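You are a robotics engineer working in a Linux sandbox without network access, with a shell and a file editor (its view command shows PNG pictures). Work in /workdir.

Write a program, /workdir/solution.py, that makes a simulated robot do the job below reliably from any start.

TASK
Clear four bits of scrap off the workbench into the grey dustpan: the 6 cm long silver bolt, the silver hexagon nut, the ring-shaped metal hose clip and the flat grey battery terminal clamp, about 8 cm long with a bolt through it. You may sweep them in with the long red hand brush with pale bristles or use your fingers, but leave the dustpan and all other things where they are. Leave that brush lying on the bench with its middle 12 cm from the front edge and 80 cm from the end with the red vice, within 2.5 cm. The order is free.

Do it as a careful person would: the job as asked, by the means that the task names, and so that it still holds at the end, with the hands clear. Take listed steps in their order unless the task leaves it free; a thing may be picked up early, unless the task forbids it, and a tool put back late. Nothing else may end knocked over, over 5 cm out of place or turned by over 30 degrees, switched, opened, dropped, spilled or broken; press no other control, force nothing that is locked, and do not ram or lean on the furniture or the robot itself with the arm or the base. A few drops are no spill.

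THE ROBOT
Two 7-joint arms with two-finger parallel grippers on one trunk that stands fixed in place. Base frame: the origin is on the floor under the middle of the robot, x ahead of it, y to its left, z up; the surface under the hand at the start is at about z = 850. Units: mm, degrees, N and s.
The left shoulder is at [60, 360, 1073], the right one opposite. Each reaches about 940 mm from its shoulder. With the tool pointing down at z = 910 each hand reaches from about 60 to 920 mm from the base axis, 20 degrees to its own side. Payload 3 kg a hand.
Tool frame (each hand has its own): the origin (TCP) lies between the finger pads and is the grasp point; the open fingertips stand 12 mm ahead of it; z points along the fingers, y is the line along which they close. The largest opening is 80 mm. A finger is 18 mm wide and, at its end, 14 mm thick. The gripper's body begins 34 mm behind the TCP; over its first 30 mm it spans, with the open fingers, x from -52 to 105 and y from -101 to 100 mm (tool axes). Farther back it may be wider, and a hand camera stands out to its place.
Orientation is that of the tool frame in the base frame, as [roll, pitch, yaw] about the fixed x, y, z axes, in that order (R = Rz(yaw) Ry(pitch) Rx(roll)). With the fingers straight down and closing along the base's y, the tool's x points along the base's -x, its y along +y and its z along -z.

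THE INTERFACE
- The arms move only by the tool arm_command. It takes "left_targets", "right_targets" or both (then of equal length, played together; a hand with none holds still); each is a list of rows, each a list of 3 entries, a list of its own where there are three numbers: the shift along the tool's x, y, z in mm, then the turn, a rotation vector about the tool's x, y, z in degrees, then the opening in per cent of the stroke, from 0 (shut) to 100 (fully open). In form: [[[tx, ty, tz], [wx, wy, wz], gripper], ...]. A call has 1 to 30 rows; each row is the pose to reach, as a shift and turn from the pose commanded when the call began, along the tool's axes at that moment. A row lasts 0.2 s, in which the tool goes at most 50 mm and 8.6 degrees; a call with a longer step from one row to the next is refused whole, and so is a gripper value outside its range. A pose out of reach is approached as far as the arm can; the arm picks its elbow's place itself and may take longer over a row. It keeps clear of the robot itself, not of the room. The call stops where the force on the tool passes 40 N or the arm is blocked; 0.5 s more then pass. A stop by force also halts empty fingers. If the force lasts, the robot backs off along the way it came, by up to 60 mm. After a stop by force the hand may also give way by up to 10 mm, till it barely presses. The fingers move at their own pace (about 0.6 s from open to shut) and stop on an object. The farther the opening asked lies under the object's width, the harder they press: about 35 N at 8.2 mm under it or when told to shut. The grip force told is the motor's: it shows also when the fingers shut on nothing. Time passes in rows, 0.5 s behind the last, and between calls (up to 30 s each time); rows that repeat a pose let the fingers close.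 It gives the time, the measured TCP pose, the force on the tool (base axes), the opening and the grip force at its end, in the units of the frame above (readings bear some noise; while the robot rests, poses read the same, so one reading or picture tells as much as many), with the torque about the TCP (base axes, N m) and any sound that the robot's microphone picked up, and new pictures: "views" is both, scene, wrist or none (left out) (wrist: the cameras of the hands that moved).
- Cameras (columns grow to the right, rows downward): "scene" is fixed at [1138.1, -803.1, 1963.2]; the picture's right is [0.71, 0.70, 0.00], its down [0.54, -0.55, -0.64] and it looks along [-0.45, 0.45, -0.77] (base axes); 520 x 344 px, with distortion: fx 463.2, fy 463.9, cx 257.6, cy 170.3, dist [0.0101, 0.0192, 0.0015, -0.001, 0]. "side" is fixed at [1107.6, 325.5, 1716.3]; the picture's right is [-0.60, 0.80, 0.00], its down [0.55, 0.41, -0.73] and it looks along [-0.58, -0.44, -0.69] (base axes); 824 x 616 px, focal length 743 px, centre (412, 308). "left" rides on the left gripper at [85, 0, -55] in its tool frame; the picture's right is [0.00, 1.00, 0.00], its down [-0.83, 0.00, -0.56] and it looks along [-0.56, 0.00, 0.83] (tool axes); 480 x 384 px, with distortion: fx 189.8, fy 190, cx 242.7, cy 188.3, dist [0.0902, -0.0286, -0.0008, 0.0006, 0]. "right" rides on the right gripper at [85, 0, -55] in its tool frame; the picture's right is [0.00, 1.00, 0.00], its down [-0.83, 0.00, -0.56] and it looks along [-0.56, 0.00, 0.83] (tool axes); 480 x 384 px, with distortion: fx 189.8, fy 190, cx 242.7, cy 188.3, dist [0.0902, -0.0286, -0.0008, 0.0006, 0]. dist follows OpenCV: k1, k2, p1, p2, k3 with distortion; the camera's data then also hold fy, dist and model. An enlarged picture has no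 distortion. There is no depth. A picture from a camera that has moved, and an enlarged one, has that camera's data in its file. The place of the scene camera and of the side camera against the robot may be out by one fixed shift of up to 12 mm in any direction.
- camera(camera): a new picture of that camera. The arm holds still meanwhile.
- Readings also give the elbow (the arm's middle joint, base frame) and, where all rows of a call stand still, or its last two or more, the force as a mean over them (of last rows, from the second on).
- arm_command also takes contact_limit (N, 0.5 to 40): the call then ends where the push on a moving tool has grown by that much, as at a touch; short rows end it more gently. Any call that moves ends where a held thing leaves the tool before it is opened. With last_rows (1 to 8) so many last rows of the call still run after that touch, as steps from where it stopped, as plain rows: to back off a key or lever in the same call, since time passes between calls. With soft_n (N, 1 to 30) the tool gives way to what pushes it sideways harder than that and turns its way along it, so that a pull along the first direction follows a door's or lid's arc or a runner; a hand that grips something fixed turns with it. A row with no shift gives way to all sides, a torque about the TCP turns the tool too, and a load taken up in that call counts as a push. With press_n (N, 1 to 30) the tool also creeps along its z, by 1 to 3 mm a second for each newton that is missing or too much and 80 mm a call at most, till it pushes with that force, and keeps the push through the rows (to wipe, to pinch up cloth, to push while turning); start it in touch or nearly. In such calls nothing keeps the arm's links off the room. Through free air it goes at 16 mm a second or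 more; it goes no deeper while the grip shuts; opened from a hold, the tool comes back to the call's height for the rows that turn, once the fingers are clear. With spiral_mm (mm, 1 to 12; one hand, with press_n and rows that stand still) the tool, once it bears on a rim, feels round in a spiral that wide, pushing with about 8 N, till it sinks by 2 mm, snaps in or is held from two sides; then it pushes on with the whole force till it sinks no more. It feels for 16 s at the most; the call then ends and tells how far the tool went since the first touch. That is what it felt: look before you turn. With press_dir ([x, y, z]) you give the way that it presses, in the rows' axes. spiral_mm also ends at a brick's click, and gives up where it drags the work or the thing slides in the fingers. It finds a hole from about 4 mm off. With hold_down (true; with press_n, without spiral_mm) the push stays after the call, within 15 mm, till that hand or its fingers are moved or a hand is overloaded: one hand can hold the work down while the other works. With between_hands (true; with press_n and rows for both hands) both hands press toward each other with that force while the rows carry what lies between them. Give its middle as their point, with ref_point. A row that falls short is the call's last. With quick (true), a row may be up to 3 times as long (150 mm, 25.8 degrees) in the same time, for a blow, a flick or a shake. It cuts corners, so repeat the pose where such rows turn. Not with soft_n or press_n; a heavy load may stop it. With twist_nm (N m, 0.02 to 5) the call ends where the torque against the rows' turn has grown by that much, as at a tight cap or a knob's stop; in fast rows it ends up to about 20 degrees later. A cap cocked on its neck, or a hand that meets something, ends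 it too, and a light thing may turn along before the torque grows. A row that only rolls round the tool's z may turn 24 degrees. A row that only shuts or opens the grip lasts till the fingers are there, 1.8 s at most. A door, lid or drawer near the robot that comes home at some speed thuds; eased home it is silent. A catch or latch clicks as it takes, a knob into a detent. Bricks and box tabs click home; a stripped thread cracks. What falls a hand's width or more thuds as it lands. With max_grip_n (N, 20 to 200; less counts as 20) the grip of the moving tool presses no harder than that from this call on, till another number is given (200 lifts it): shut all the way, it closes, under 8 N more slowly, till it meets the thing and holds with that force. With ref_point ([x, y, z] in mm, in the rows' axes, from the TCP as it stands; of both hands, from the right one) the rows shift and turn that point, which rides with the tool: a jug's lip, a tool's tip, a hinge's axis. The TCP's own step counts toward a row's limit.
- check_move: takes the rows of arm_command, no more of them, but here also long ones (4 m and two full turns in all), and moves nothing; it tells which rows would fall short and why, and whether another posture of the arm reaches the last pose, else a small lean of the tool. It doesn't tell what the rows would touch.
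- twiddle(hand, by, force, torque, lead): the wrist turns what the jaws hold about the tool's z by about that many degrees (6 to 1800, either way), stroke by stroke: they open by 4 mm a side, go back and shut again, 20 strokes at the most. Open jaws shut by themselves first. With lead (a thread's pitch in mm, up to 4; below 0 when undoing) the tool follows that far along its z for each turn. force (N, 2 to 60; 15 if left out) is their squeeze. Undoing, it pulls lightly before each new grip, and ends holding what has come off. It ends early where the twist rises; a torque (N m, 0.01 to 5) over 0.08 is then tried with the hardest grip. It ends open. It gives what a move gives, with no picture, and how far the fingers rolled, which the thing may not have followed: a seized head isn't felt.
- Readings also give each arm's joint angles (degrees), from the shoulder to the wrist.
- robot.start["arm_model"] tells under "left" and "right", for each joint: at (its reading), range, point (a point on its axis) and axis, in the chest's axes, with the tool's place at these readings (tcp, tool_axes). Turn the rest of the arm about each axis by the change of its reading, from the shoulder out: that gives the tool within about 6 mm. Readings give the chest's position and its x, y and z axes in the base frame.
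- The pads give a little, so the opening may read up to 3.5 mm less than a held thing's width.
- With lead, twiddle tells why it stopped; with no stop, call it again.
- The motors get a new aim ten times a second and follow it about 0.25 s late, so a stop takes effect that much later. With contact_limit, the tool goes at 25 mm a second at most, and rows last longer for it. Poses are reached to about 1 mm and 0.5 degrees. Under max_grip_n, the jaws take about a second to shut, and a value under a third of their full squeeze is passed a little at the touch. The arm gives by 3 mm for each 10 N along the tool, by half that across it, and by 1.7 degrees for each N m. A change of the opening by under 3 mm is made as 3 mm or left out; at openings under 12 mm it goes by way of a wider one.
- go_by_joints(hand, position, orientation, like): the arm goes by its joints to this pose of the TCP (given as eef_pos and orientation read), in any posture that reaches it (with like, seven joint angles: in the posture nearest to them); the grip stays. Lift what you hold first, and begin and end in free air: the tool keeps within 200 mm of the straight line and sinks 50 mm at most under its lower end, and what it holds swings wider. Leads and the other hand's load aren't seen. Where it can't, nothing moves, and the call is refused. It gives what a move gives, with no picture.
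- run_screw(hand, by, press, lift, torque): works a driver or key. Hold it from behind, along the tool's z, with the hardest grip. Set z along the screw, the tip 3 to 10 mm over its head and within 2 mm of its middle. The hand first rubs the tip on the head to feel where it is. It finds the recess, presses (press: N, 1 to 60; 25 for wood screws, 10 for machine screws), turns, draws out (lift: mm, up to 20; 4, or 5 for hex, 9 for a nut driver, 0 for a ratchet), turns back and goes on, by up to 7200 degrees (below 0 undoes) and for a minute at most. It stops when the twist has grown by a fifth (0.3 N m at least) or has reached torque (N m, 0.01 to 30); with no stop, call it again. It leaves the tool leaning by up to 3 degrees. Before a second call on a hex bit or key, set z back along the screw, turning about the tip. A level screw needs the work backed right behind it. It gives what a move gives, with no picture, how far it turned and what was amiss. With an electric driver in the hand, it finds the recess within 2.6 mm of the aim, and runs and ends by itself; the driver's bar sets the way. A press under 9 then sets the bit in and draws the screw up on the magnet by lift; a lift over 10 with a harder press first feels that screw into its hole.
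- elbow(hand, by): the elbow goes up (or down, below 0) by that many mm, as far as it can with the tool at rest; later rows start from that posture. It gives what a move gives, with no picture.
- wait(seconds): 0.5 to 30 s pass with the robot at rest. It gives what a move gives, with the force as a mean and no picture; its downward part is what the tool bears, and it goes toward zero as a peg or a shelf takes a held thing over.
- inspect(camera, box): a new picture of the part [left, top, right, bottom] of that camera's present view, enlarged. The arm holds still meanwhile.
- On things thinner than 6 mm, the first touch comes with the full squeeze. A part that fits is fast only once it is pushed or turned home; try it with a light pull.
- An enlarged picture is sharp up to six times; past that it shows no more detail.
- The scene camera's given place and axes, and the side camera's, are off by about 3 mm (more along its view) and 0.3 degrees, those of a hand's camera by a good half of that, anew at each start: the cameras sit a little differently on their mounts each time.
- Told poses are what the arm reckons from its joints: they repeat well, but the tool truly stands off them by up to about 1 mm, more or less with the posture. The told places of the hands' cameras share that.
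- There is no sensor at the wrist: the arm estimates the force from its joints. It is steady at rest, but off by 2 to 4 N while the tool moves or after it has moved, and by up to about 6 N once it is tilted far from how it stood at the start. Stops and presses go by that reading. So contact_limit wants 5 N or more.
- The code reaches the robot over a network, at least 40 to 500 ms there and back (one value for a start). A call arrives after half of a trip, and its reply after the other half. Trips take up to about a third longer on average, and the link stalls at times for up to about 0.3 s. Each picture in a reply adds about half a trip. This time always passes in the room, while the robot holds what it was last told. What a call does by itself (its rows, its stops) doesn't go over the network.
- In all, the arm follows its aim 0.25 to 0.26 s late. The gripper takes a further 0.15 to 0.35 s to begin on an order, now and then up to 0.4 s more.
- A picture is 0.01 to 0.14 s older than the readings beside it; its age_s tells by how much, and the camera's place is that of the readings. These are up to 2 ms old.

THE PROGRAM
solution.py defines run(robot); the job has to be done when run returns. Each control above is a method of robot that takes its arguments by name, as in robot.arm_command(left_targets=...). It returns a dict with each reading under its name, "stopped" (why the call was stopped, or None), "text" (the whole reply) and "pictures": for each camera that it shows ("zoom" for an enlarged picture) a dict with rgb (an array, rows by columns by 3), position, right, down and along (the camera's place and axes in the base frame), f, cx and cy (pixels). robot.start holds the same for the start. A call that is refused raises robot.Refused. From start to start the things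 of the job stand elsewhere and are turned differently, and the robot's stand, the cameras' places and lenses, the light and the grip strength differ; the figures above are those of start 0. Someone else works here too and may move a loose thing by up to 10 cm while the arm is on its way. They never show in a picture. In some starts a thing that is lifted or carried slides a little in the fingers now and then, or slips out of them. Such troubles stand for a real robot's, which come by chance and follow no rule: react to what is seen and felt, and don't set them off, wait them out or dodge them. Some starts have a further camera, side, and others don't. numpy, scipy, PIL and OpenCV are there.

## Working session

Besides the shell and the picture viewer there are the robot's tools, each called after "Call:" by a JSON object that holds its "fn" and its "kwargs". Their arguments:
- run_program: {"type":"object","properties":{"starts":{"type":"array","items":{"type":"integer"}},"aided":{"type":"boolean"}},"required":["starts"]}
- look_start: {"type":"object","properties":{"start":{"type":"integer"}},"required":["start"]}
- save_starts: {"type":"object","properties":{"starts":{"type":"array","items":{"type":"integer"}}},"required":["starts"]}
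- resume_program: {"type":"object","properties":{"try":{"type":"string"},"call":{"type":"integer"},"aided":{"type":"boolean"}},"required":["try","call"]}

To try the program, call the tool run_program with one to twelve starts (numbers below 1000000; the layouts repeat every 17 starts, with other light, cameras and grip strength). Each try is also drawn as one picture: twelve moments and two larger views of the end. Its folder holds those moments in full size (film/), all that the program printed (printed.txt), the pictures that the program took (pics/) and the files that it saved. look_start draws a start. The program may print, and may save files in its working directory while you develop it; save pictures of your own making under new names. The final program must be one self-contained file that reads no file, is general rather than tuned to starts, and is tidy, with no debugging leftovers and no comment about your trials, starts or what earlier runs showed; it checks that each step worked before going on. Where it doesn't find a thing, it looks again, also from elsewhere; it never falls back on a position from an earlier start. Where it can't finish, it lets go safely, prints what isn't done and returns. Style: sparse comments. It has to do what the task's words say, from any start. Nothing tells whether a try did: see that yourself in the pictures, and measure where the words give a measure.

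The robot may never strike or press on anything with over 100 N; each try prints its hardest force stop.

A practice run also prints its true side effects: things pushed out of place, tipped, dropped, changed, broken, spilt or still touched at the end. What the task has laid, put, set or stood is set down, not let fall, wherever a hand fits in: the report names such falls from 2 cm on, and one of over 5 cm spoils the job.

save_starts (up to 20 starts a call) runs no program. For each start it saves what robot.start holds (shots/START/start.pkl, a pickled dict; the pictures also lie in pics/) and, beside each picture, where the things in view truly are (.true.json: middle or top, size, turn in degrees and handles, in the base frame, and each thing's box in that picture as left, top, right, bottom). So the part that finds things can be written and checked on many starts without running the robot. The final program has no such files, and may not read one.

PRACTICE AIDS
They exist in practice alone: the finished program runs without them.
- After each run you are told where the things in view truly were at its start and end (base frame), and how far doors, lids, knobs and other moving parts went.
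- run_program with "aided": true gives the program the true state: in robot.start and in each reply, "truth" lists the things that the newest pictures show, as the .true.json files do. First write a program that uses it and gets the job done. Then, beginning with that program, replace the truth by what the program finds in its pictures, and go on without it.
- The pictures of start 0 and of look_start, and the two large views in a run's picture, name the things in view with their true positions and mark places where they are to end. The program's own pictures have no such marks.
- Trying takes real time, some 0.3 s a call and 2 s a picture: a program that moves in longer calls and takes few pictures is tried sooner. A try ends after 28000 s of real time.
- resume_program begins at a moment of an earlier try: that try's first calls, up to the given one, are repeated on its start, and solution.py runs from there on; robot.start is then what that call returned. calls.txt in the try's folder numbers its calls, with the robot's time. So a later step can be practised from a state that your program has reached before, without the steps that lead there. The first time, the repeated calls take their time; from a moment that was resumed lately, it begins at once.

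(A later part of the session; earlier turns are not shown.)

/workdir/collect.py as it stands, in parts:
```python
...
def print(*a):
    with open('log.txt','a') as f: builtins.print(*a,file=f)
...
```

Call:
{"fn": "run_program", "kwargs": {"starts": [3400,3401,3402,3403,3404,3405,3406,3407,3408]}}

```text
start 3400: the program ran to its end; ended at 458 s after 187 calls; force stops 0; side effects: none; picture: runs/034_start3400/film.png
truly, at the start (base frame, mm): bolt middle [562.0, -74.0, 859.0], turned 37.0 degrees; dustpan top [628.0, -447.0, 855.0], turned 89.0 degrees; nut middle [625.0, -57.0, 854.0], turned 137.0 degrees; hose clip middle [681.0, -177.0, 856.0], turned -139.0 degrees; battery terminal clamp middle [832.0, -358.0, 859.0], turned -98.0 degrees; hand brush middle [514.0, 218.0, 889.0], turned -90.0 degrees; workbench top top [980.0, -120.0, 850.0], turned -90.0 degrees; cover bolt middle [770.0, 86.0, 884.0], turned -90.0 degrees; small washer middle [774.0, 210.0, 853.0], turned -90.0 degrees; plastic tag middle [780.0, 15.0, 851.0], turned -90.0 degrees; black card end middle [815.0, 218.0, 853.0], turned to 0.0 degrees (shut 0.0, open 150.0); cover bolt middle [803.0, -34.0, 884.0], turned -90.0 degrees; cover bolt middle [859.0, 175.0, 884.0], turned -90.0 degrees; dustpan middle [627.0, -485.0, 882.0], turned 89.0 degrees; purple battery pack release button middle [873.0, 266.0, 895.0], slid to -0.0 (shut 0.0, open 3.0)
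truly, at the end (base frame, mm): bolt middle [708.0, -429.0, 863.0], turned -93.0 degrees; dustpan top [628.0, -447.0, 855.0], turned 89.0 degrees; nut middle [594.0, -424.0, 858.0], turned 164.0 degrees; hose clip middle [640.0, -421.0, 860.0], turned -137.0 degrees; battery terminal clamp middle [560.0, -442.0, 860.0], turned 71.0 degrees; hand brush middle [580.0, 69.0, 889.0], turned -90.0 degrees; workbench top top [980.0, -120.0, 850.0], turned -90.0 degrees; terminal clamp bolt middle [557.0, -462.0, 862.0], turned to -0.0 degrees (shut 0.0, open 720.0); vice jaw middle [470.0, 760.0, 920.0], slid to 0.0 (shut 0.0, open 80.0); dustpan middle [627.0, -485.0, 882.0], turned 89.0 degrees; vice screw bar middle [395.0, 760.0, 896.0], turned to 0.0 degrees (shut 0.0, open 200.0)
truly, parts that move: black card end turns from 0 (shut) to 150 (open) degrees: 0 at the start, 0 to 0 on the way, 0 at the end; purple battery pack release button slides from 0 (shut) to 3 (open) mm: -0 at the start, -0 to -0 on the way, -0 at the end; vice jaw slides from 0 (shut) to 80 (open) mm: 0 at the start, 0 to 0 on the way, 0 at the end; vice screw bar turns from 0 (shut) to 200 (open) degrees: 0 at the start, 0 to 0 on the way, 0 at the end; parts scale tare button slides from 0 (shut) to 2 (open) mm: -0 at the start, -0 to -0 on the way, -0 at the end; round cream release button slides from 0 (shut) to 4 (open) mm: -0 at the start, -0 to -0 on the way, -0 at the end; terminal clamp bolt turns from 0 (shut) to 720 (open) degrees: -0 at the start, -0 to -0 on the way, -0 at the end; spare purple pack release button slides from 0 (shut) to 3 (open) mm: -0 at the start, -0 to -0 on the way, -0 at the end
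Done: the scrap is in the dustpan and the brush is at its place.

start 3401: the program ran to its end; ended at 481 s after 193 calls; force stops 0; side effects: none; picture: runs/034_start3401/film.png
truly, at the start (base frame, mm): bolt middle [457.0, 79.0, 859.0], turned -8.0 degrees; dustpan top [541.0, -421.0, 855.0], turned 98.0 degrees; nut middle [477.0, -68.0, 854.0], turned -171.0 degrees; hose clip middle [656.0, 135.0, 856.0], turned -149.0 degrees; battery terminal clamp middle [782.0, -358.0, 859.0], turned -98.0 degrees; hand brush middle [527.0, 242.0, 889.0], turned -90.0 degrees; cover bolt middle [720.0, 86.0, 884.0], turned -90.0 degrees; dustpan middle [546.0, -458.0, 882.0], turned 98.0 degrees; small washer middle [724.0, 210.0, 853.0], turned -90.0 degrees; plastic tag middle [730.0, 15.0, 851.0], turned -90.0 degrees; cover bolt middle [753.0, -34.0, 884.0], turned -90.0 degrees; plastic tag middle [731.0, -219.0, 851.0], turned -90.0 degrees; cover bolt middle [809.0, 175.0, 884.0], turned -90.0 degrees; black card end middle [765.0, 218.0, 853.0], turned to 0.0 degrees (shut 0.0, open 150.0)
truly, at the end (base frame, mm): bolt middle [615.0, -385.0, 863.0], turned -83.0 degrees; dustpan top [541.0, -421.0, 855.0], turned 98.0 degrees; nut middle [583.0, -377.0, 858.0], turned -173.0 degrees; hose clip middle [533.0, -392.0, 860.0], turned -139.0 degrees; battery terminal clamp middle [474.0, -420.0, 860.0], turned 80.0 degrees; hand brush middle [531.0, 66.0, 889.0], turned -90.0 degrees; terminal clamp bolt middle [475.0, -441.0, 862.0], turned to 0.0 degrees (shut 0.0, open 720.0); dustpan middle [546.0, -458.0, 882.0], turned 98.0 degrees; vice jaw middle [420.0, 760.0, 920.0], slid to 0.0 (shut 0.0, open 80.0); vice screw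 bar middle [345.0, 760.0, 896.0], turned to 0.0 degrees (shut 0.0, open 200.0); spare purple pack release button middle [753.0, -602.0, 892.0], slid to -0.0 (shut 0.0, open 3.0); parts scale tare button middle [739.0, 470.0, 869.0], slid to -0.0 (shut 0.0, open 2.0)
truly, parts that move: black card end turns from 0 (shut) to 150 (open) degrees: 0 at the start, 0 to 0 on the way, 0 at the end; spare purple pack release button slides from 0 (shut) to 3 (open) mm: -0 at the start, -0 to -0 on the way, -0 at the end; vice jaw slides from 0 (shut) to 80 (open) mm: 0 at the start, 0 to 0 on the way, 0 at the end; vice screw bar turns from 0 (shut) to 200 (open) degrees: 0 at the start, 0 to 0 on the way, 0 at the end; parts scale tare button slides from 0 (shut) to 2 (open) mm: -0 at the start, -0 to -0 on the way, -0 at the end; round cream release button slides from 0 (shut) to 4 (open) mm: -0 at the start, -0 to -0 on the way, -0 at the end; terminal clamp bolt turns from 0 (shut) to 720 (open) degrees: -0 at the start, -0 to -0 on the way, 0 at the end; purple battery pack release button slides from 0 (shut) to 3 (open) mm: -0 at the start, -0 to -0 on the way, -0 at the end
Done: the scrap is in the dustpan and the brush is at its place.

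start 3402: the program ran to its end; ended at 366 s after 140 calls; force stops 0; side effects: none; picture: runs/034_start3402/film.png
truly, at the start (base frame, mm): bolt middle [557.0, -57.0, 859.0], turned -166.0 degrees; dustpan top [540.0, -250.0, 855.0], turned 90.0 degrees; nut middle [619.0, -58.0, 854.0], turned 46.0 degrees; hose clip middle [510.0, 103.0, 856.0], turned 82.0 degrees; battery terminal clamp middle [782.0, -308.0, 859.0], turned -98.0 degrees; hand brush middle [593.0, 300.0, 889.0], turned -90.0 degrees; workbench top top [930.0, -70.0, 850.0], turned -90.0 degrees; cover bolt middle [720.0, 136.0, 884.0], turned -90.0 degrees; dustpan middle [540.0, -288.0, 882.0], turned 90.0 degrees; cover bolt middle [809.0, 225.0, 884.0], turned -90.0 degrees; small washer middle [724.0, 260.0, 853.0], turned -90.0 degrees; purple battery pack release button middle [823.0, 316.0, 895.0], slid to -0.0 (shut 0.0, open 3.0); black card end middle [765.0, 268.0, 853.0], turned to 0.0 degrees (shut 0.0, open 150.0); cover bolt middle [753.0, 16.0, 884.0], turned -90.0 degrees; plastic tag middle [730.0, 65.0, 851.0], turned -90.0 degrees; flattened wiper sleeve middle [830.0, 266.0, 853.0], turned -90.0 degrees
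truly, at the end (base frame, mm): bolt middle [619.0, -223.0, 863.0], turned -91.0 degrees; dustpan top [540.0, -249.0, 855.0], turned 90.0 degrees; nut middle [461.0, -209.0, 858.0], turned 60.0 degrees; hose clip middle [559.0, -227.0, 860.0], turned 44.0 degrees; battery terminal clamp middle [474.0, -259.0, 860.0], turned 70.0 degrees; hand brush middle [531.0, 120.0, 889.0], turned -90.0 degrees; terminal clamp bolt middle [471.0, -279.0, 861.0], turned to 0.0 degrees (shut 0.0, open 720.0); spare purple pack release button middle [753.0, -552.0, 892.0], slid to -0.0 (shut 0.0, open 3.0); parts scale tare button middle [739.0, 520.0, 869.0], slid to -0.0 (shut 0.0, open 2.0)
truly, parts that move: purple battery pack release button slides from 0 (shut) to 3 (open) mm: -0 at the start, -0 to -0 on the way, -0 at the end; black card end turns from 0 (shut) to 150 (open) degrees: 0 at the start, 0 to 0 on the way, 0 at the end; parts scale tare button slides from 0 (shut) to 2 (open) mm: -0 at the start, -0 to -0 on the way, -0 at the end; spare purple pack release button slides from 0 (shut) to 3 (open) mm: -0 at the start, -0 to -0 on the way, -0 at the end; vice jaw slides from 0 (shut) to 80 (open) mm: 0 at the start, 0 to 0 on the way, 0 at the end; vice screw bar turns from 0 (shut) to 200 (open) degrees: 0 at the start, 0 to 0 on the way, 0 at the end; round cream release button slides from 0 (shut) to 4 (open) mm: -0 at the start, -0 to -0 on the way, -0 at the end; terminal clamp bolt turns from 0 (shut) to 720 (open) degrees: -0 at the start, -0 to -0 on the way, 0 at the end
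Done: the scrap is in the dustpan and the brush is at its place.

start 3403: the program ran to its end; ended at 345 s after 137 calls; force stops 0; side effects: none; picture: runs/034_start3403/film.png
truly, at the start (base frame, mm): bolt middle [621.0, -10.0, 859.0], turned -81.0 degrees; dustpan top [510.0, -300.0, 855.0], turned -90.0 degrees; nut middle [372.0, -27.0, 854.0], turned 64.0 degrees; hose clip middle [423.0, 148.0, 856.0], turned 33.0 degrees; battery terminal clamp middle [732.0, -308.0, 859.0], turned -98.0 degrees; hand brush middle [505.0, 312.0, 889.0], turned -90.0 degrees; workbench top top [880.0, -70.0, 850.0], turned -90.0 degrees; dustpan middle [510.0, -262.0, 882.0], turned -90.0 degrees; cover bolt middle [670.0, 136.0, 884.0], turned -90.0 degrees; cover bolt middle [759.0, 225.0, 884.0], turned -90.0 degrees; small washer middle [674.0, 260.0, 853.0], turned -90.0 degrees; purple battery pack release button middle [773.0, 316.0, 895.0], slid to -0.0 (shut 0.0, open 3.0); black card end middle [715.0, 268.0, 853.0], turned to 0.0 degrees (shut 0.0, open 150.0); flattened wiper sleeve middle [780.0, 266.0, 853.0], turned -90.0 degrees; round cream release button middle [774.0, -286.0, 900.0], slid to -0.0 (shut 0.0, open 4.0); terminal clamp bolt middle [731.0, -288.0, 861.0], turned to -0.0 degrees (shut 0.0, open 720.0)
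truly, at the end (base frame, mm): bolt middle [557.0, -292.0, 862.0], turned -32.0 degrees; dustpan top [510.0, -300.0, 855.0], turned -90.0 degrees; nut middle [589.0, -342.0, 858.0], turned 61.0 degrees; hose clip middle [510.0, -332.0, 860.0], turned 47.0 degrees; battery terminal clamp middle [446.0, -311.0, 860.0], turned -77.0 degrees; hand brush middle [481.0, 118.0, 889.0], turned -90.0 degrees; workbench top top [880.0, -70.0, 850.0], turned -90.0 degrees; spare purple pack release button middle [703.0, -552.0, 892.0], slid to -0.0 (shut 0.0, open 3.0); parts scale tare button middle [689.0, 520.0, 869.0], slid to -0.0 (shut 0.0, open 2.0); terminal clamp bolt middle [437.0, -292.0, 862.0], turned to -0.0 degrees (shut 0.0, open 720.0); dustpan middle [510.0, -262.0, 882.0], turned -90.0 degrees; vice jaw middle [370.0, 810.0, 920.0], slid to 0.0 (shut 0.0, open 80.0); sponge middle [710.0, -660.0, 866.0]; spare purple pack middle [750.0, -545.0, 875.0], turned -82.0 degrees
truly, parts that move: purple battery pack release button slides from 0 (shut) to 3 (open) mm: -0 at the start, -0 to -0 on the way, -0 at the end; black card end turns from 0 (shut) to 150 (open) degrees: 0 at the start, 0 to 0 on the way, 0 at the end; round cream release button slides from 0 (shut) to 4 (open) mm: -0 at the start, -0 to -0 on the way, -0 at the end; terminal clamp bolt turns from 0 (shut) to 720 (open) degrees: -0 at the start, -0 to -0 on the way, -0 at the end; parts scale tare button slides from 0 (shut) to 2 (open) mm: -0 at the start, -0 to -0 on the way, -0 at the end; vice jaw slides from 0 (shut) to 80 (open) mm: 0 at the start, 0 to 0 on the way, 0 at the end; spare purple pack release button slides from 0 (shut) to 3 (open) mm: -0 at the start, -0 to -0 on the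 way, -0 at the end; vice screw bar turns from 0 (shut) to 200 (open) degrees: 0 at the start, 0 to 0 on the way, 0 at the end
Done: the scrap is in the dustpan and the brush is at its place.

start 3404: the program ran to its end; ended at 394 s after 141 calls; force stops 0; side effects: none; picture: runs/034_start3404/film.png
truly, at the start (base frame, mm): bolt middle [446.0, 122.0, 859.0], turned -10.0 degrees; dustpan top [560.0, -250.0, 855.0], turned -90.0 degrees; nut middle [584.0, 47.0, 854.0], turned 158.0 degrees; hose clip middle [532.0, 120.0, 856.0], turned 13.0 degrees; battery terminal clamp middle [782.0, -258.0, 859.0], turned -98.0 degrees; hand brush middle [472.0, 347.0, 889.0], turned -90.0 degrees; dustpan middle [560.0, -212.0, 882.0], turned -90.0 degrees; plastic tag middle [731.0, -119.0, 851.0], turned -90.0 degrees; cover bolt middle [720.0, 186.0, 884.0], turned -90.0 degrees; round cream release button middle [824.0, -236.0, 900.0], slid to -0.0 (shut 0.0, open 4.0); terminal clamp bolt middle [781.0, -238.0, 861.0], turned to -0.0 degrees (shut 0.0, open 720.0); small washer middle [724.0, 310.0, 853.0], turned -90.0 degrees; red box flap middle [777.0, -240.0, 851.0], turned -90.0 degrees; black card end middle [765.0, 318.0, 853.0], turned to 0.0 degrees (shut 0.0, open 150.0); pressure plate middle [836.0, -61.0, 894.0], turned -90.0 degrees; cover bolt middle [809.0, 275.0, 884.0], turned -90.0 degrees
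truly, at the end (base frame, mm): bolt middle [641.0, -278.0, 863.0], turned 89.0 degrees; dustpan top [560.0, -250.0, 855.0], turned -90.0 degrees; nut middle [624.0, -223.0, 857.0], turned -166.0 degrees; hose clip middle [576.0, -278.0, 860.0], turned -1.0 degrees; battery terminal clamp middle [496.0, -260.0, 860.0], turned -78.0 degrees; hand brush middle [530.0, 172.0, 889.0], turned -90.0 degrees; spare purple pack release button middle [753.0, -502.0, 892.0], slid to -0.0 (shut 0.0, open 3.0); parts scale tare button middle [739.0, 570.0, 869.0], slid to -0.0 (shut 0.0, open 2.0)
truly, parts that move: round cream release button slides from 0 (shut) to 4 (open) mm: -0 at the start, -0 to -0 on the way, -0 at the end; terminal clamp bolt turns from 0 (shut) to 720 (open) degrees: -0 at the start, -0 to -0 on the way, -0 at the end; black card end turns from 0 (shut) to 150 (open) degrees: 0 at the start, 0 to 0 on the way, 0 at the end; purple battery pack release button slides from 0 (shut) to 3 (open) mm: -0 at the start, -0 to -0 on the way, -0 at the end; parts scale tare button slides from 0 (shut) to 2 (open) mm: -0 at the start, -0 to -0 on the way, -0 at the end; spare purple pack release button slides from 0 (shut) to 3 (open) mm: -0 at the start, -0 to -0 on the way, -0 at the end; vice jaw slides from 0 (shut) to 80 (open) mm: 0 at the start, 0 to 0 on the way, 0 at the end; vice screw bar turns from 0 (shut) to 200 (open) degrees: 0 at the start, 0 to 0 on the way, 0 at the end
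Done: the scrap is in the dustpan and the brush is at its place.

start 3405: the program ran to its end; ended at 532 s after 198 calls; force stops 0; side effects: none; picture: runs/034_start3405/film.png
truly, at the start (base frame, mm): bolt middle [512.0, 28.0, 859.0], turned 82.0 degrees; dustpan top [560.0, -350.0, 855.0], turned -90.0 degrees; nut middle [606.0, -66.0, 854.0], turned 148.0 degrees; hose clip middle [655.0, 31.0, 856.0], turned -44.0 degrees; battery terminal clamp middle [782.0, -358.0, 859.0], turned -98.0 degrees; hand brush middle [483.0, 224.0, 889.0], turned -90.0 degrees; workbench top top [930.0, -120.0, 850.0], turned -90.0 degrees; cover bolt middle [720.0, 86.0, 884.0], turned -90.0 degrees; small washer middle [724.0, 210.0, 853.0], turned -90.0 degrees; cover bolt middle [809.0, 175.0, 884.0], turned -90.0 degrees; cover bolt middle [753.0, -34.0, 884.0], turned -90.0 degrees; black card end middle [765.0, 218.0, 853.0], turned to 0.0 degrees (shut 0.0, open 150.0); plastic tag middle [730.0, 15.0, 851.0], turned -90.0 degrees; dustpan middle [560.0, -312.0, 882.0], turned -90.0 degrees; purple battery pack release button middle [823.0, 266.0, 895.0], slid to -0.0 (shut 0.0, open 3.0); flywheel middle [841.0, 54.0, 875.0], turned -90.0 degrees
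truly, at the end (base frame, mm): bolt middle [479.0, -380.0, 863.0], turned 89.0 degrees; dustpan top [560.0, -350.0, 855.0], turned -90.0 degrees; nut middle [511.0, -380.0, 858.0], turned 119.0 degrees; hose clip middle [557.0, -351.0, 860.0], turned -15.0 degrees; battery terminal clamp middle [623.0, -362.0, 860.0], turned -107.0 degrees; hand brush middle [530.0, 70.0, 889.0], turned -90.0 degrees; workbench top top [930.0, -120.0, 850.0], turned -90.0 degrees; vice jaw middle [420.0, 760.0, 920.0], slid to 0.0 (shut 0.0, open 80.0); dustpan middle [560.0, -312.0, 882.0], turned -90.0 degrees; vice screw bar middle [345.0, 760.0, 896.0], turned to 0.0 degrees (shut 0.0, open 200.0); terminal clamp bolt middle [624.0, -341.0, 862.0], turned to -0.0 degrees (shut 0.0, open 720.0); spare purple pack release button middle [753.0, -602.0, 892.0], slid to -0.0 (shut 0.0, open 3.0); parts scale tare button middle [739.0, 470.0, 869.0], slid to -0.0 (shut 0.0, open 2.0)
truly, parts that move: black card end turns from 0 (shut) to 150 (open) degrees: 0 at the start, 0 to 0 on the way, 0 at the end; purple battery pack release button slides from 0 (shut) to 3 (open) mm: -0 at the start, -0 to -0 on the way, -0 at the end; vice jaw slides from 0 (shut) to 80 (open) mm: 0 at the start, 0 to 0 on the way, 0 at the end; parts scale tare button slides from 0 (shut) to 2 (open) mm: -0 at the start, -0 to -0 on the way, -0 at the end; spare purple pack release button slides from 0 (shut) to 3 (open) mm: -0 at the start, -0 to -0 on the way, -0 at the end; vice screw bar turns from 0 (shut) to 200 (open) degrees: 0 at the start, 0 to 0 on the way, 0 at the end; round cream release button slides from 0 (shut) to 4 (open) mm: -0 at the start, -0 to -0 on the way, -0 at the end; terminal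 clamp bolt turns from 0 (shut) to 720 (open) degrees: -0 at the start, -0 to -0 on the way, -0 at the end
Done: the scrap is in the dustpan and the brush is at its place.

start 3406: the program ran to its end; ended at 430 s after 165 calls; force stops 0; side effects: none; picture: runs/034_start3406/film.png
truly, at the start (base frame, mm): bolt middle [491.0, 2.0, 859.0], turned -160.0 degrees; dustpan top [510.0, -250.0, 855.0], turned -90.0 degrees; nut middle [431.0, -12.0, 854.0], turned 32.0 degrees; hose clip middle [462.0, 105.0, 856.0], turned -40.0 degrees; battery terminal clamp middle [732.0, -258.0, 859.0], turned -98.0 degrees; hand brush middle [581.0, 337.0, 889.0], turned -90.0 degrees; workbench top top [880.0, -20.0, 850.0], turned -90.0 degrees; small washer middle [674.0, 310.0, 853.0], turned -90.0 degrees; cover bolt middle [670.0, 186.0, 884.0], turned -90.0 degrees; cover bolt middle [759.0, 275.0, 884.0], turned -90.0 degrees; purple battery pack release button middle [773.0, 366.0, 895.0], slid to -0.0 (shut 0.0, open 3.0); black card end middle [715.0, 318.0, 853.0], turned to 0.0 degrees (shut 0.0, open 150.0); dustpan middle [510.0, -212.0, 882.0], turned -90.0 degrees; flattened wiper sleeve middle [780.0, 316.0, 853.0], turned -90.0 degrees; purple battery pack middle [819.0, 356.0, 878.0], turned -102.0 degrees; plastic tag middle [681.0, -119.0, 851.0], turned -90.0 degrees
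truly, at the end (base frame, mm): bolt middle [499.0, -50.0, 859.0], turned -164.0 degrees; dustpan top [510.0, -250.0, 855.0], turned -90.0 degrees; nut middle [510.0, -275.0, 858.0], turned 15.0 degrees; hose clip middle [570.0, -283.0, 860.0], turned -47.0 degrees; battery terminal clamp middle [448.0, -259.0, 860.0], turned -82.0 degrees; hand brush middle [484.0, 165.0, 889.0], turned -91.0 degrees; workbench top top [880.0, -20.0, 850.0], turned -90.0 degrees; spare purple pack release button middle [703.0, -502.0, 892.0], slid to -0.0 (shut 0.0, open 3.0); parts scale tare button middle [689.0, 570.0, 869.0], slid to -0.0 (shut 0.0, open 2.0); sponge middle [710.0, -610.0, 866.0]; small washer middle [674.0, 310.0, 853.0], turned -90.0 degrees; spare purple pack middle [750.0, -495.0, 875.0], turned -82.0 degrees
truly, parts that move: purple battery pack release button slides from 0 (shut) to 3 (open) mm: -0 at the start, -0 to -0 on the way, -0 at the end; black card end turns from 0 (shut) to 150 (open) degrees: 0 at the start, 0 to 0 on the way, 0 at the end; parts scale tare button slides from 0 (shut) to 2 (open) mm: -0 at the start, -0 to -0 on the way, -0 at the end; spare purple pack release button slides from 0 (shut) to 3 (open) mm: -0 at the start, -0 to -0 on the way, -0 at the end; vice jaw slides from 0 (shut) to 80 (open) mm: 0 at the start, 0 to 0 on the way, 0 at the end; round cream release button slides from 0 (shut) to 4 (open) mm: -0 at the start, -0 to -0 on the way, -0 at the end; terminal clamp bolt turns from 0 (shut) to 720 (open) degrees: -0 at the start, -0 to -0 on the way, -0 at the end; black card end turns from 0 (shut) to 150 (open) degrees: 0 at the start, 0 to 0 on the way, 0 at the end
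Not done: the bolt is not in the dustpan

start 3407: the program ran to its end; ended at 464 s after 197 calls; force stops 0; side effects: none; picture: runs/034_start3407/film.png
truly, at the start (base frame, mm): bolt middle [548.0, -38.0, 859.0], turned 117.0 degrees; dustpan top [521.0, -344.0, 855.0], turned 100.0 degrees; nut middle [500.0, 11.0, 854.0], turned -90.0 degrees; hose clip middle [640.0, 158.0, 856.0], turned 85.0 degrees; battery terminal clamp middle [782.0, -308.0, 859.0], turned -98.0 degrees; hand brush middle [483.0, 304.0, 889.0], turned -90.0 degrees; workbench top top [930.0, -70.0, 850.0], turned -90.0 degrees; cover bolt middle [720.0, 136.0, 884.0], turned -90.0 degrees; dustpan middle [527.0, -381.0, 882.0], turned 100.0 degrees; small washer middle [724.0, 260.0, 853.0], turned -90.0 degrees; cover bolt middle [809.0, 225.0, 884.0], turned -90.0 degrees; black card end middle [765.0, 268.0, 853.0], turned to 0.0 degrees (shut 0.0, open 150.0); plastic tag middle [731.0, -169.0, 851.0], turned -90.0 degrees; purple battery pack release button middle [823.0, 316.0, 895.0], slid to -0.0 (shut 0.0, open 3.0); plastic tag middle [730.0, 65.0, 851.0], turned -90.0 degrees; cover bolt middle [753.0, 16.0, 884.0], turned -90.0 degrees
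truly, at the end (base frame, mm): bolt middle [579.0, -308.0, 863.0], turned 114.0 degrees; dustpan top [521.0, -344.0, 855.0], turned 100.0 degrees; nut middle [433.0, -315.0, 858.0], turned -110.0 degrees; hose clip middle [517.0, -316.0, 860.0], turned 145.0 degrees; battery terminal clamp middle [458.0, -365.0, 860.0], turned 82.0 degrees; hand brush middle [527.0, 120.0, 889.0], turned -90.0 degrees; workbench top top [930.0, -70.0, 850.0], turned -90.0 degrees; terminal clamp bolt middle [459.0, -386.0, 861.0], turned to -0.0 degrees (shut 0.0, open 720.0); dustpan middle [527.0, -381.0, 882.0], turned 100.0 degrees; vice jaw middle [420.0, 810.0, 920.0], slid to 0.0 (shut 0.0, open 80.0); spare purple pack release button middle [753.0, -552.0, 892.0], slid to -0.0 (shut 0.0, open 3.0); parts scale tare button middle [739.0, 520.0, 869.0], slid to -0.0 (shut 0.0, open 2.0); vice screw bar middle [345.0, 810.0, 896.0], turned to 0.0 degrees (shut 0.0, open 200.0)
truly, parts that move: black card end turns from 0 (shut) to 150 (open) degrees: 0 at the start, 0 to 0 on the way, 0 at the end; purple battery pack release button slides from 0 (shut) to 3 (open) mm: -0 at the start, -0 to -0 on the way, -0 at the end; spare purple pack release button slides from 0 (shut) to 3 (open) mm: -0 at the start, -0 to -0 on the way, -0 at the end; vice jaw slides from 0 (shut) to 80 (open) mm: 0 at the start, 0 to 0 on the way, 0 at the end; parts scale tare button slides from 0 (shut) to 2 (open) mm: -0 at the start, -0 to -0 on the way, -0 at the end; vice screw bar turns from 0 (shut) to 200 (open) degrees: 0 at the start, 0 to 0 on the way, 0 at the end; round cream release button slides from 0 (shut) to 4 (open) mm: -0 at the start, -0 to -0 on the way, -0 at the end; terminal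 clamp bolt turns from 0 (shut) to 720 (open) degrees: -0 at the start, -0 to -0 on the way, -0 at the end
Done: the scrap is in the dustpan and the brush is at its place.

start 3408: the program ran to its end; ended at 486 s after 168 calls; force stops 0; side effects: none; picture: runs/034_start3408/film.png
truly, at the start (base frame, mm): bolt middle [535.0, 69.0, 859.0], turned -134.0 degrees; dustpan top [563.0, -212.0, 855.0], turned 90.0 degrees; nut middle [551.0, 147.0, 854.0], turned 173.0 degrees; hose clip middle [570.0, -27.0, 856.0], turned 65.0 degrees; battery terminal clamp middle [782.0, -258.0, 859.0], turned -98.0 degrees; hand brush middle [638.0, 351.0, 889.0], turned -90.0 degrees; workbench top top [930.0, -20.0, 850.0], turned -90.0 degrees; cover bolt middle [720.0, 186.0, 884.0], turned -90.0 degrees; small washer middle [724.0, 310.0, 853.0], turned -90.0 degrees; cover bolt middle [809.0, 275.0, 884.0], turned -90.0 degrees; black card end middle [765.0, 318.0, 853.0], turned to 0.0 degrees (shut 0.0, open 150.0); purple battery pack release button middle [823.0, 366.0, 895.0], slid to -0.0 (shut 0.0, open 3.0); dustpan middle [563.0, -250.0, 882.0], turned 90.0 degrees; flattened wiper sleeve middle [831.0, 316.0, 853.0], turned -90.0 degrees; plastic tag middle [730.0, 115.0, 851.0], turned -90.0 degrees; cover bolt middle [753.0, 66.0, 884.0], turned -90.0 degrees
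truly, at the end (base frame, mm): bolt middle [641.0, -185.0, 863.0], turned -91.0 degrees; dustpan top [563.0, -212.0, 855.0], turned 90.0 degrees; nut middle [609.0, -241.0, 857.0], turned 104.0 degrees; hose clip middle [581.0, -190.0, 860.0], turned 46.0 degrees; battery terminal clamp middle [498.0, -222.0, 860.0], turned -91.0 degrees; hand brush middle [528.0, 167.0, 889.0], turned -89.0 degrees; workbench top top [930.0, -20.0, 850.0], turned -90.0 degrees; spare purple pack release button middle [753.0, -502.0, 892.0], slid to -0.0 (shut 0.0, open 3.0); parts scale tare button middle [739.0, 570.0, 869.0], slid to -0.0 (shut 0.0, open 2.0)
truly, parts that move: black card end turns from 0 (shut) to 150 (open) degrees: 0 at the start, 0 to 0 on the way, 0 at the end; purple battery pack release button slides from 0 (shut) to 3 (open) mm: -0 at the start, -0 to -0 on the way, -0 at the end; parts scale tare button slides from 0 (shut) to 2 (open) mm: -0 at the start, -0 to -0 on the way, -0 at the end; vice jaw slides from 0 (shut) to 80 (open) mm: 0 at the start, 0 to 0 on the way, 0 at the end; spare purple pack release button slides from 0 (shut) to 3 (open) mm: -0 at the start, -0 to -0 on the way, -0 at the end; vice screw bar turns from 0 (shut) to 200 (open) degrees: 0 at the start, 0 to 0 on the way, 0 at the end; round cream release button slides from 0 (shut) to 4 (open) mm: -0 at the start, -0 to -0 on the way, -0 at the end; terminal clamp bolt turns from 0 (shut) to 720 (open) degrees: -0 at the start, -0 to -0 on the way, 0 at the end
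Done: the scrap is in the dustpan and the brush is at its place.
```

View /workdir/runs/034_start3406/film.png

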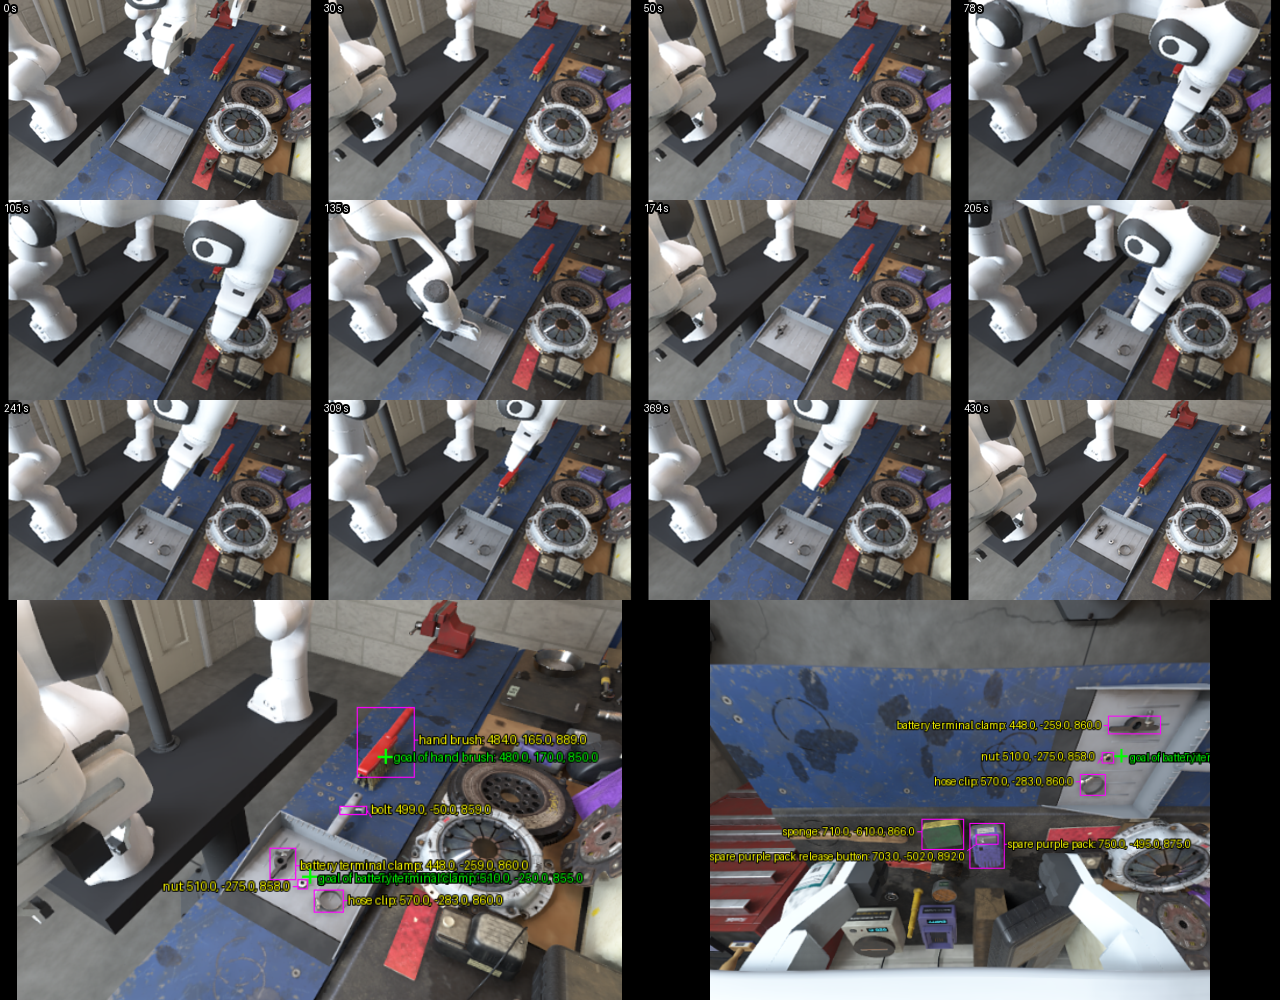

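```bash
cd /workdir; cat > cyc.py <<'E'
import sys,glob,itertools
for d in sorted(glob.glob('runs/'+sys.argv[1]+'*')):
    L=[l.split() for l in open(d+'/calls.txt')]; print(d)
    for k,g in itertools.groupby(L,key=lambda l:l[-1]):
        g=list(g)
        if k=='arm_command' and len(g)>=5:
            n=int(g[0][0]); t=[float(L[n-2][1])]+[float(x[1]) for x in g]
            print('  ',n,'-',g[-1][0],'t',t[0],[round(b-a,1) for a,b in zip(t,t[1:])])
E
python3 cyc.py 034_start3406; ls runs/034_start3406/pics/*.png | sed 's/.*\///;s/.png//' | tr '\n' ' '
```

```text
runs/034_start3406
   47 - 55 t 104.8 [15.0, 4.5, 1.8, 5.7, 3.4, 1.6, 1.6, 1.4, 3.6]
   64 - 74 t 167.2 [6.8, 4.8, 4.8, 1.7, 1.8, 5.6, 0.8, 1.7, 1.4, 1.4, 2.6]
   82 - 90 t 216.7 [5.6, 4.8, 1.6, 1.7, 3.6, 1.4, 1.6, 1.6, 2.6]
   99 - 107 t 259.8 [6.4, 3.4, 1.7, 1.4, 2.6, 1.0, 1.4, 1.2, 4.0]
000_left 000_right 000_scene 000_side 004_left 007_right 011_left 015_zoom 018_zoom 020_zoom 023_zoom 027_zoom 030_zoom 032_zoom 035_zoom 039_zoom 041_zoom 044_zoom 046_zoom 049_zoom 052_zoom 054_zoom 056_zoom 059_zoom 073_right 075_zoom 079_zoom 081_zoom 096_right 099_zoom 101_zoom 104_zoom 116_right 118_zoom 120_zoom 124_left 135_left 139_zoom 141_right 143_zoom 144_zoom 147_right 149_zoom 150_zoom 153_right 155_zoom 156_zoom 158_right 160_zoom 161_zoom 164_right 166_zoom 167_zoom 170_right 172_zoom 173_zoom 175_right 177_zoom 178_zoom 181_right 183_zoom 185_right 189_left 192_zoom 194_zoom 196_zoom 198_zoom 
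```

```bash
cd /workdir && ls && wc -l p1.py p2.py p3.py solution.py && cat build.sh
```

```text
aided1.py
avg.py
boltc.pkl
build.sh
chk020.py
collect.py
core.py
cyc.py
devtail.py
ds.py
ed.py
ends_last10.png
ends_last3.png
ev.py
ev2.py
ev3.py
ev4.py
ev5.py
ev_events.py
exp1.py
exp2.py
exp3.py
exp4.py
explore_head.py
geo.py
inpan.py
layouts.py
mont.py
nutedge.py
nutedge2.py
ob.py
old
p1.py
p2.py
p3.py
pics
plantest.py
rel.py
rel2.py
rep.py
rollchk.py
runs
shots
show.py
slidetest.py
solution.py
st1.py
st2.py
start0
truth.py
v1.py
v2.py
v3.py
v4.py
v5.py
vision.py
  323 p1.py
  209 p2.py
  402 p3.py
  934 solution.py
 1868 total
#!/bin/bash
cd /workdir; cat p1.py p2.py p3.py > core.py; cp core.py solution.py
[ "$1" = dev ] && cat devtail.py >> solution.py
python -c "import solution"
```

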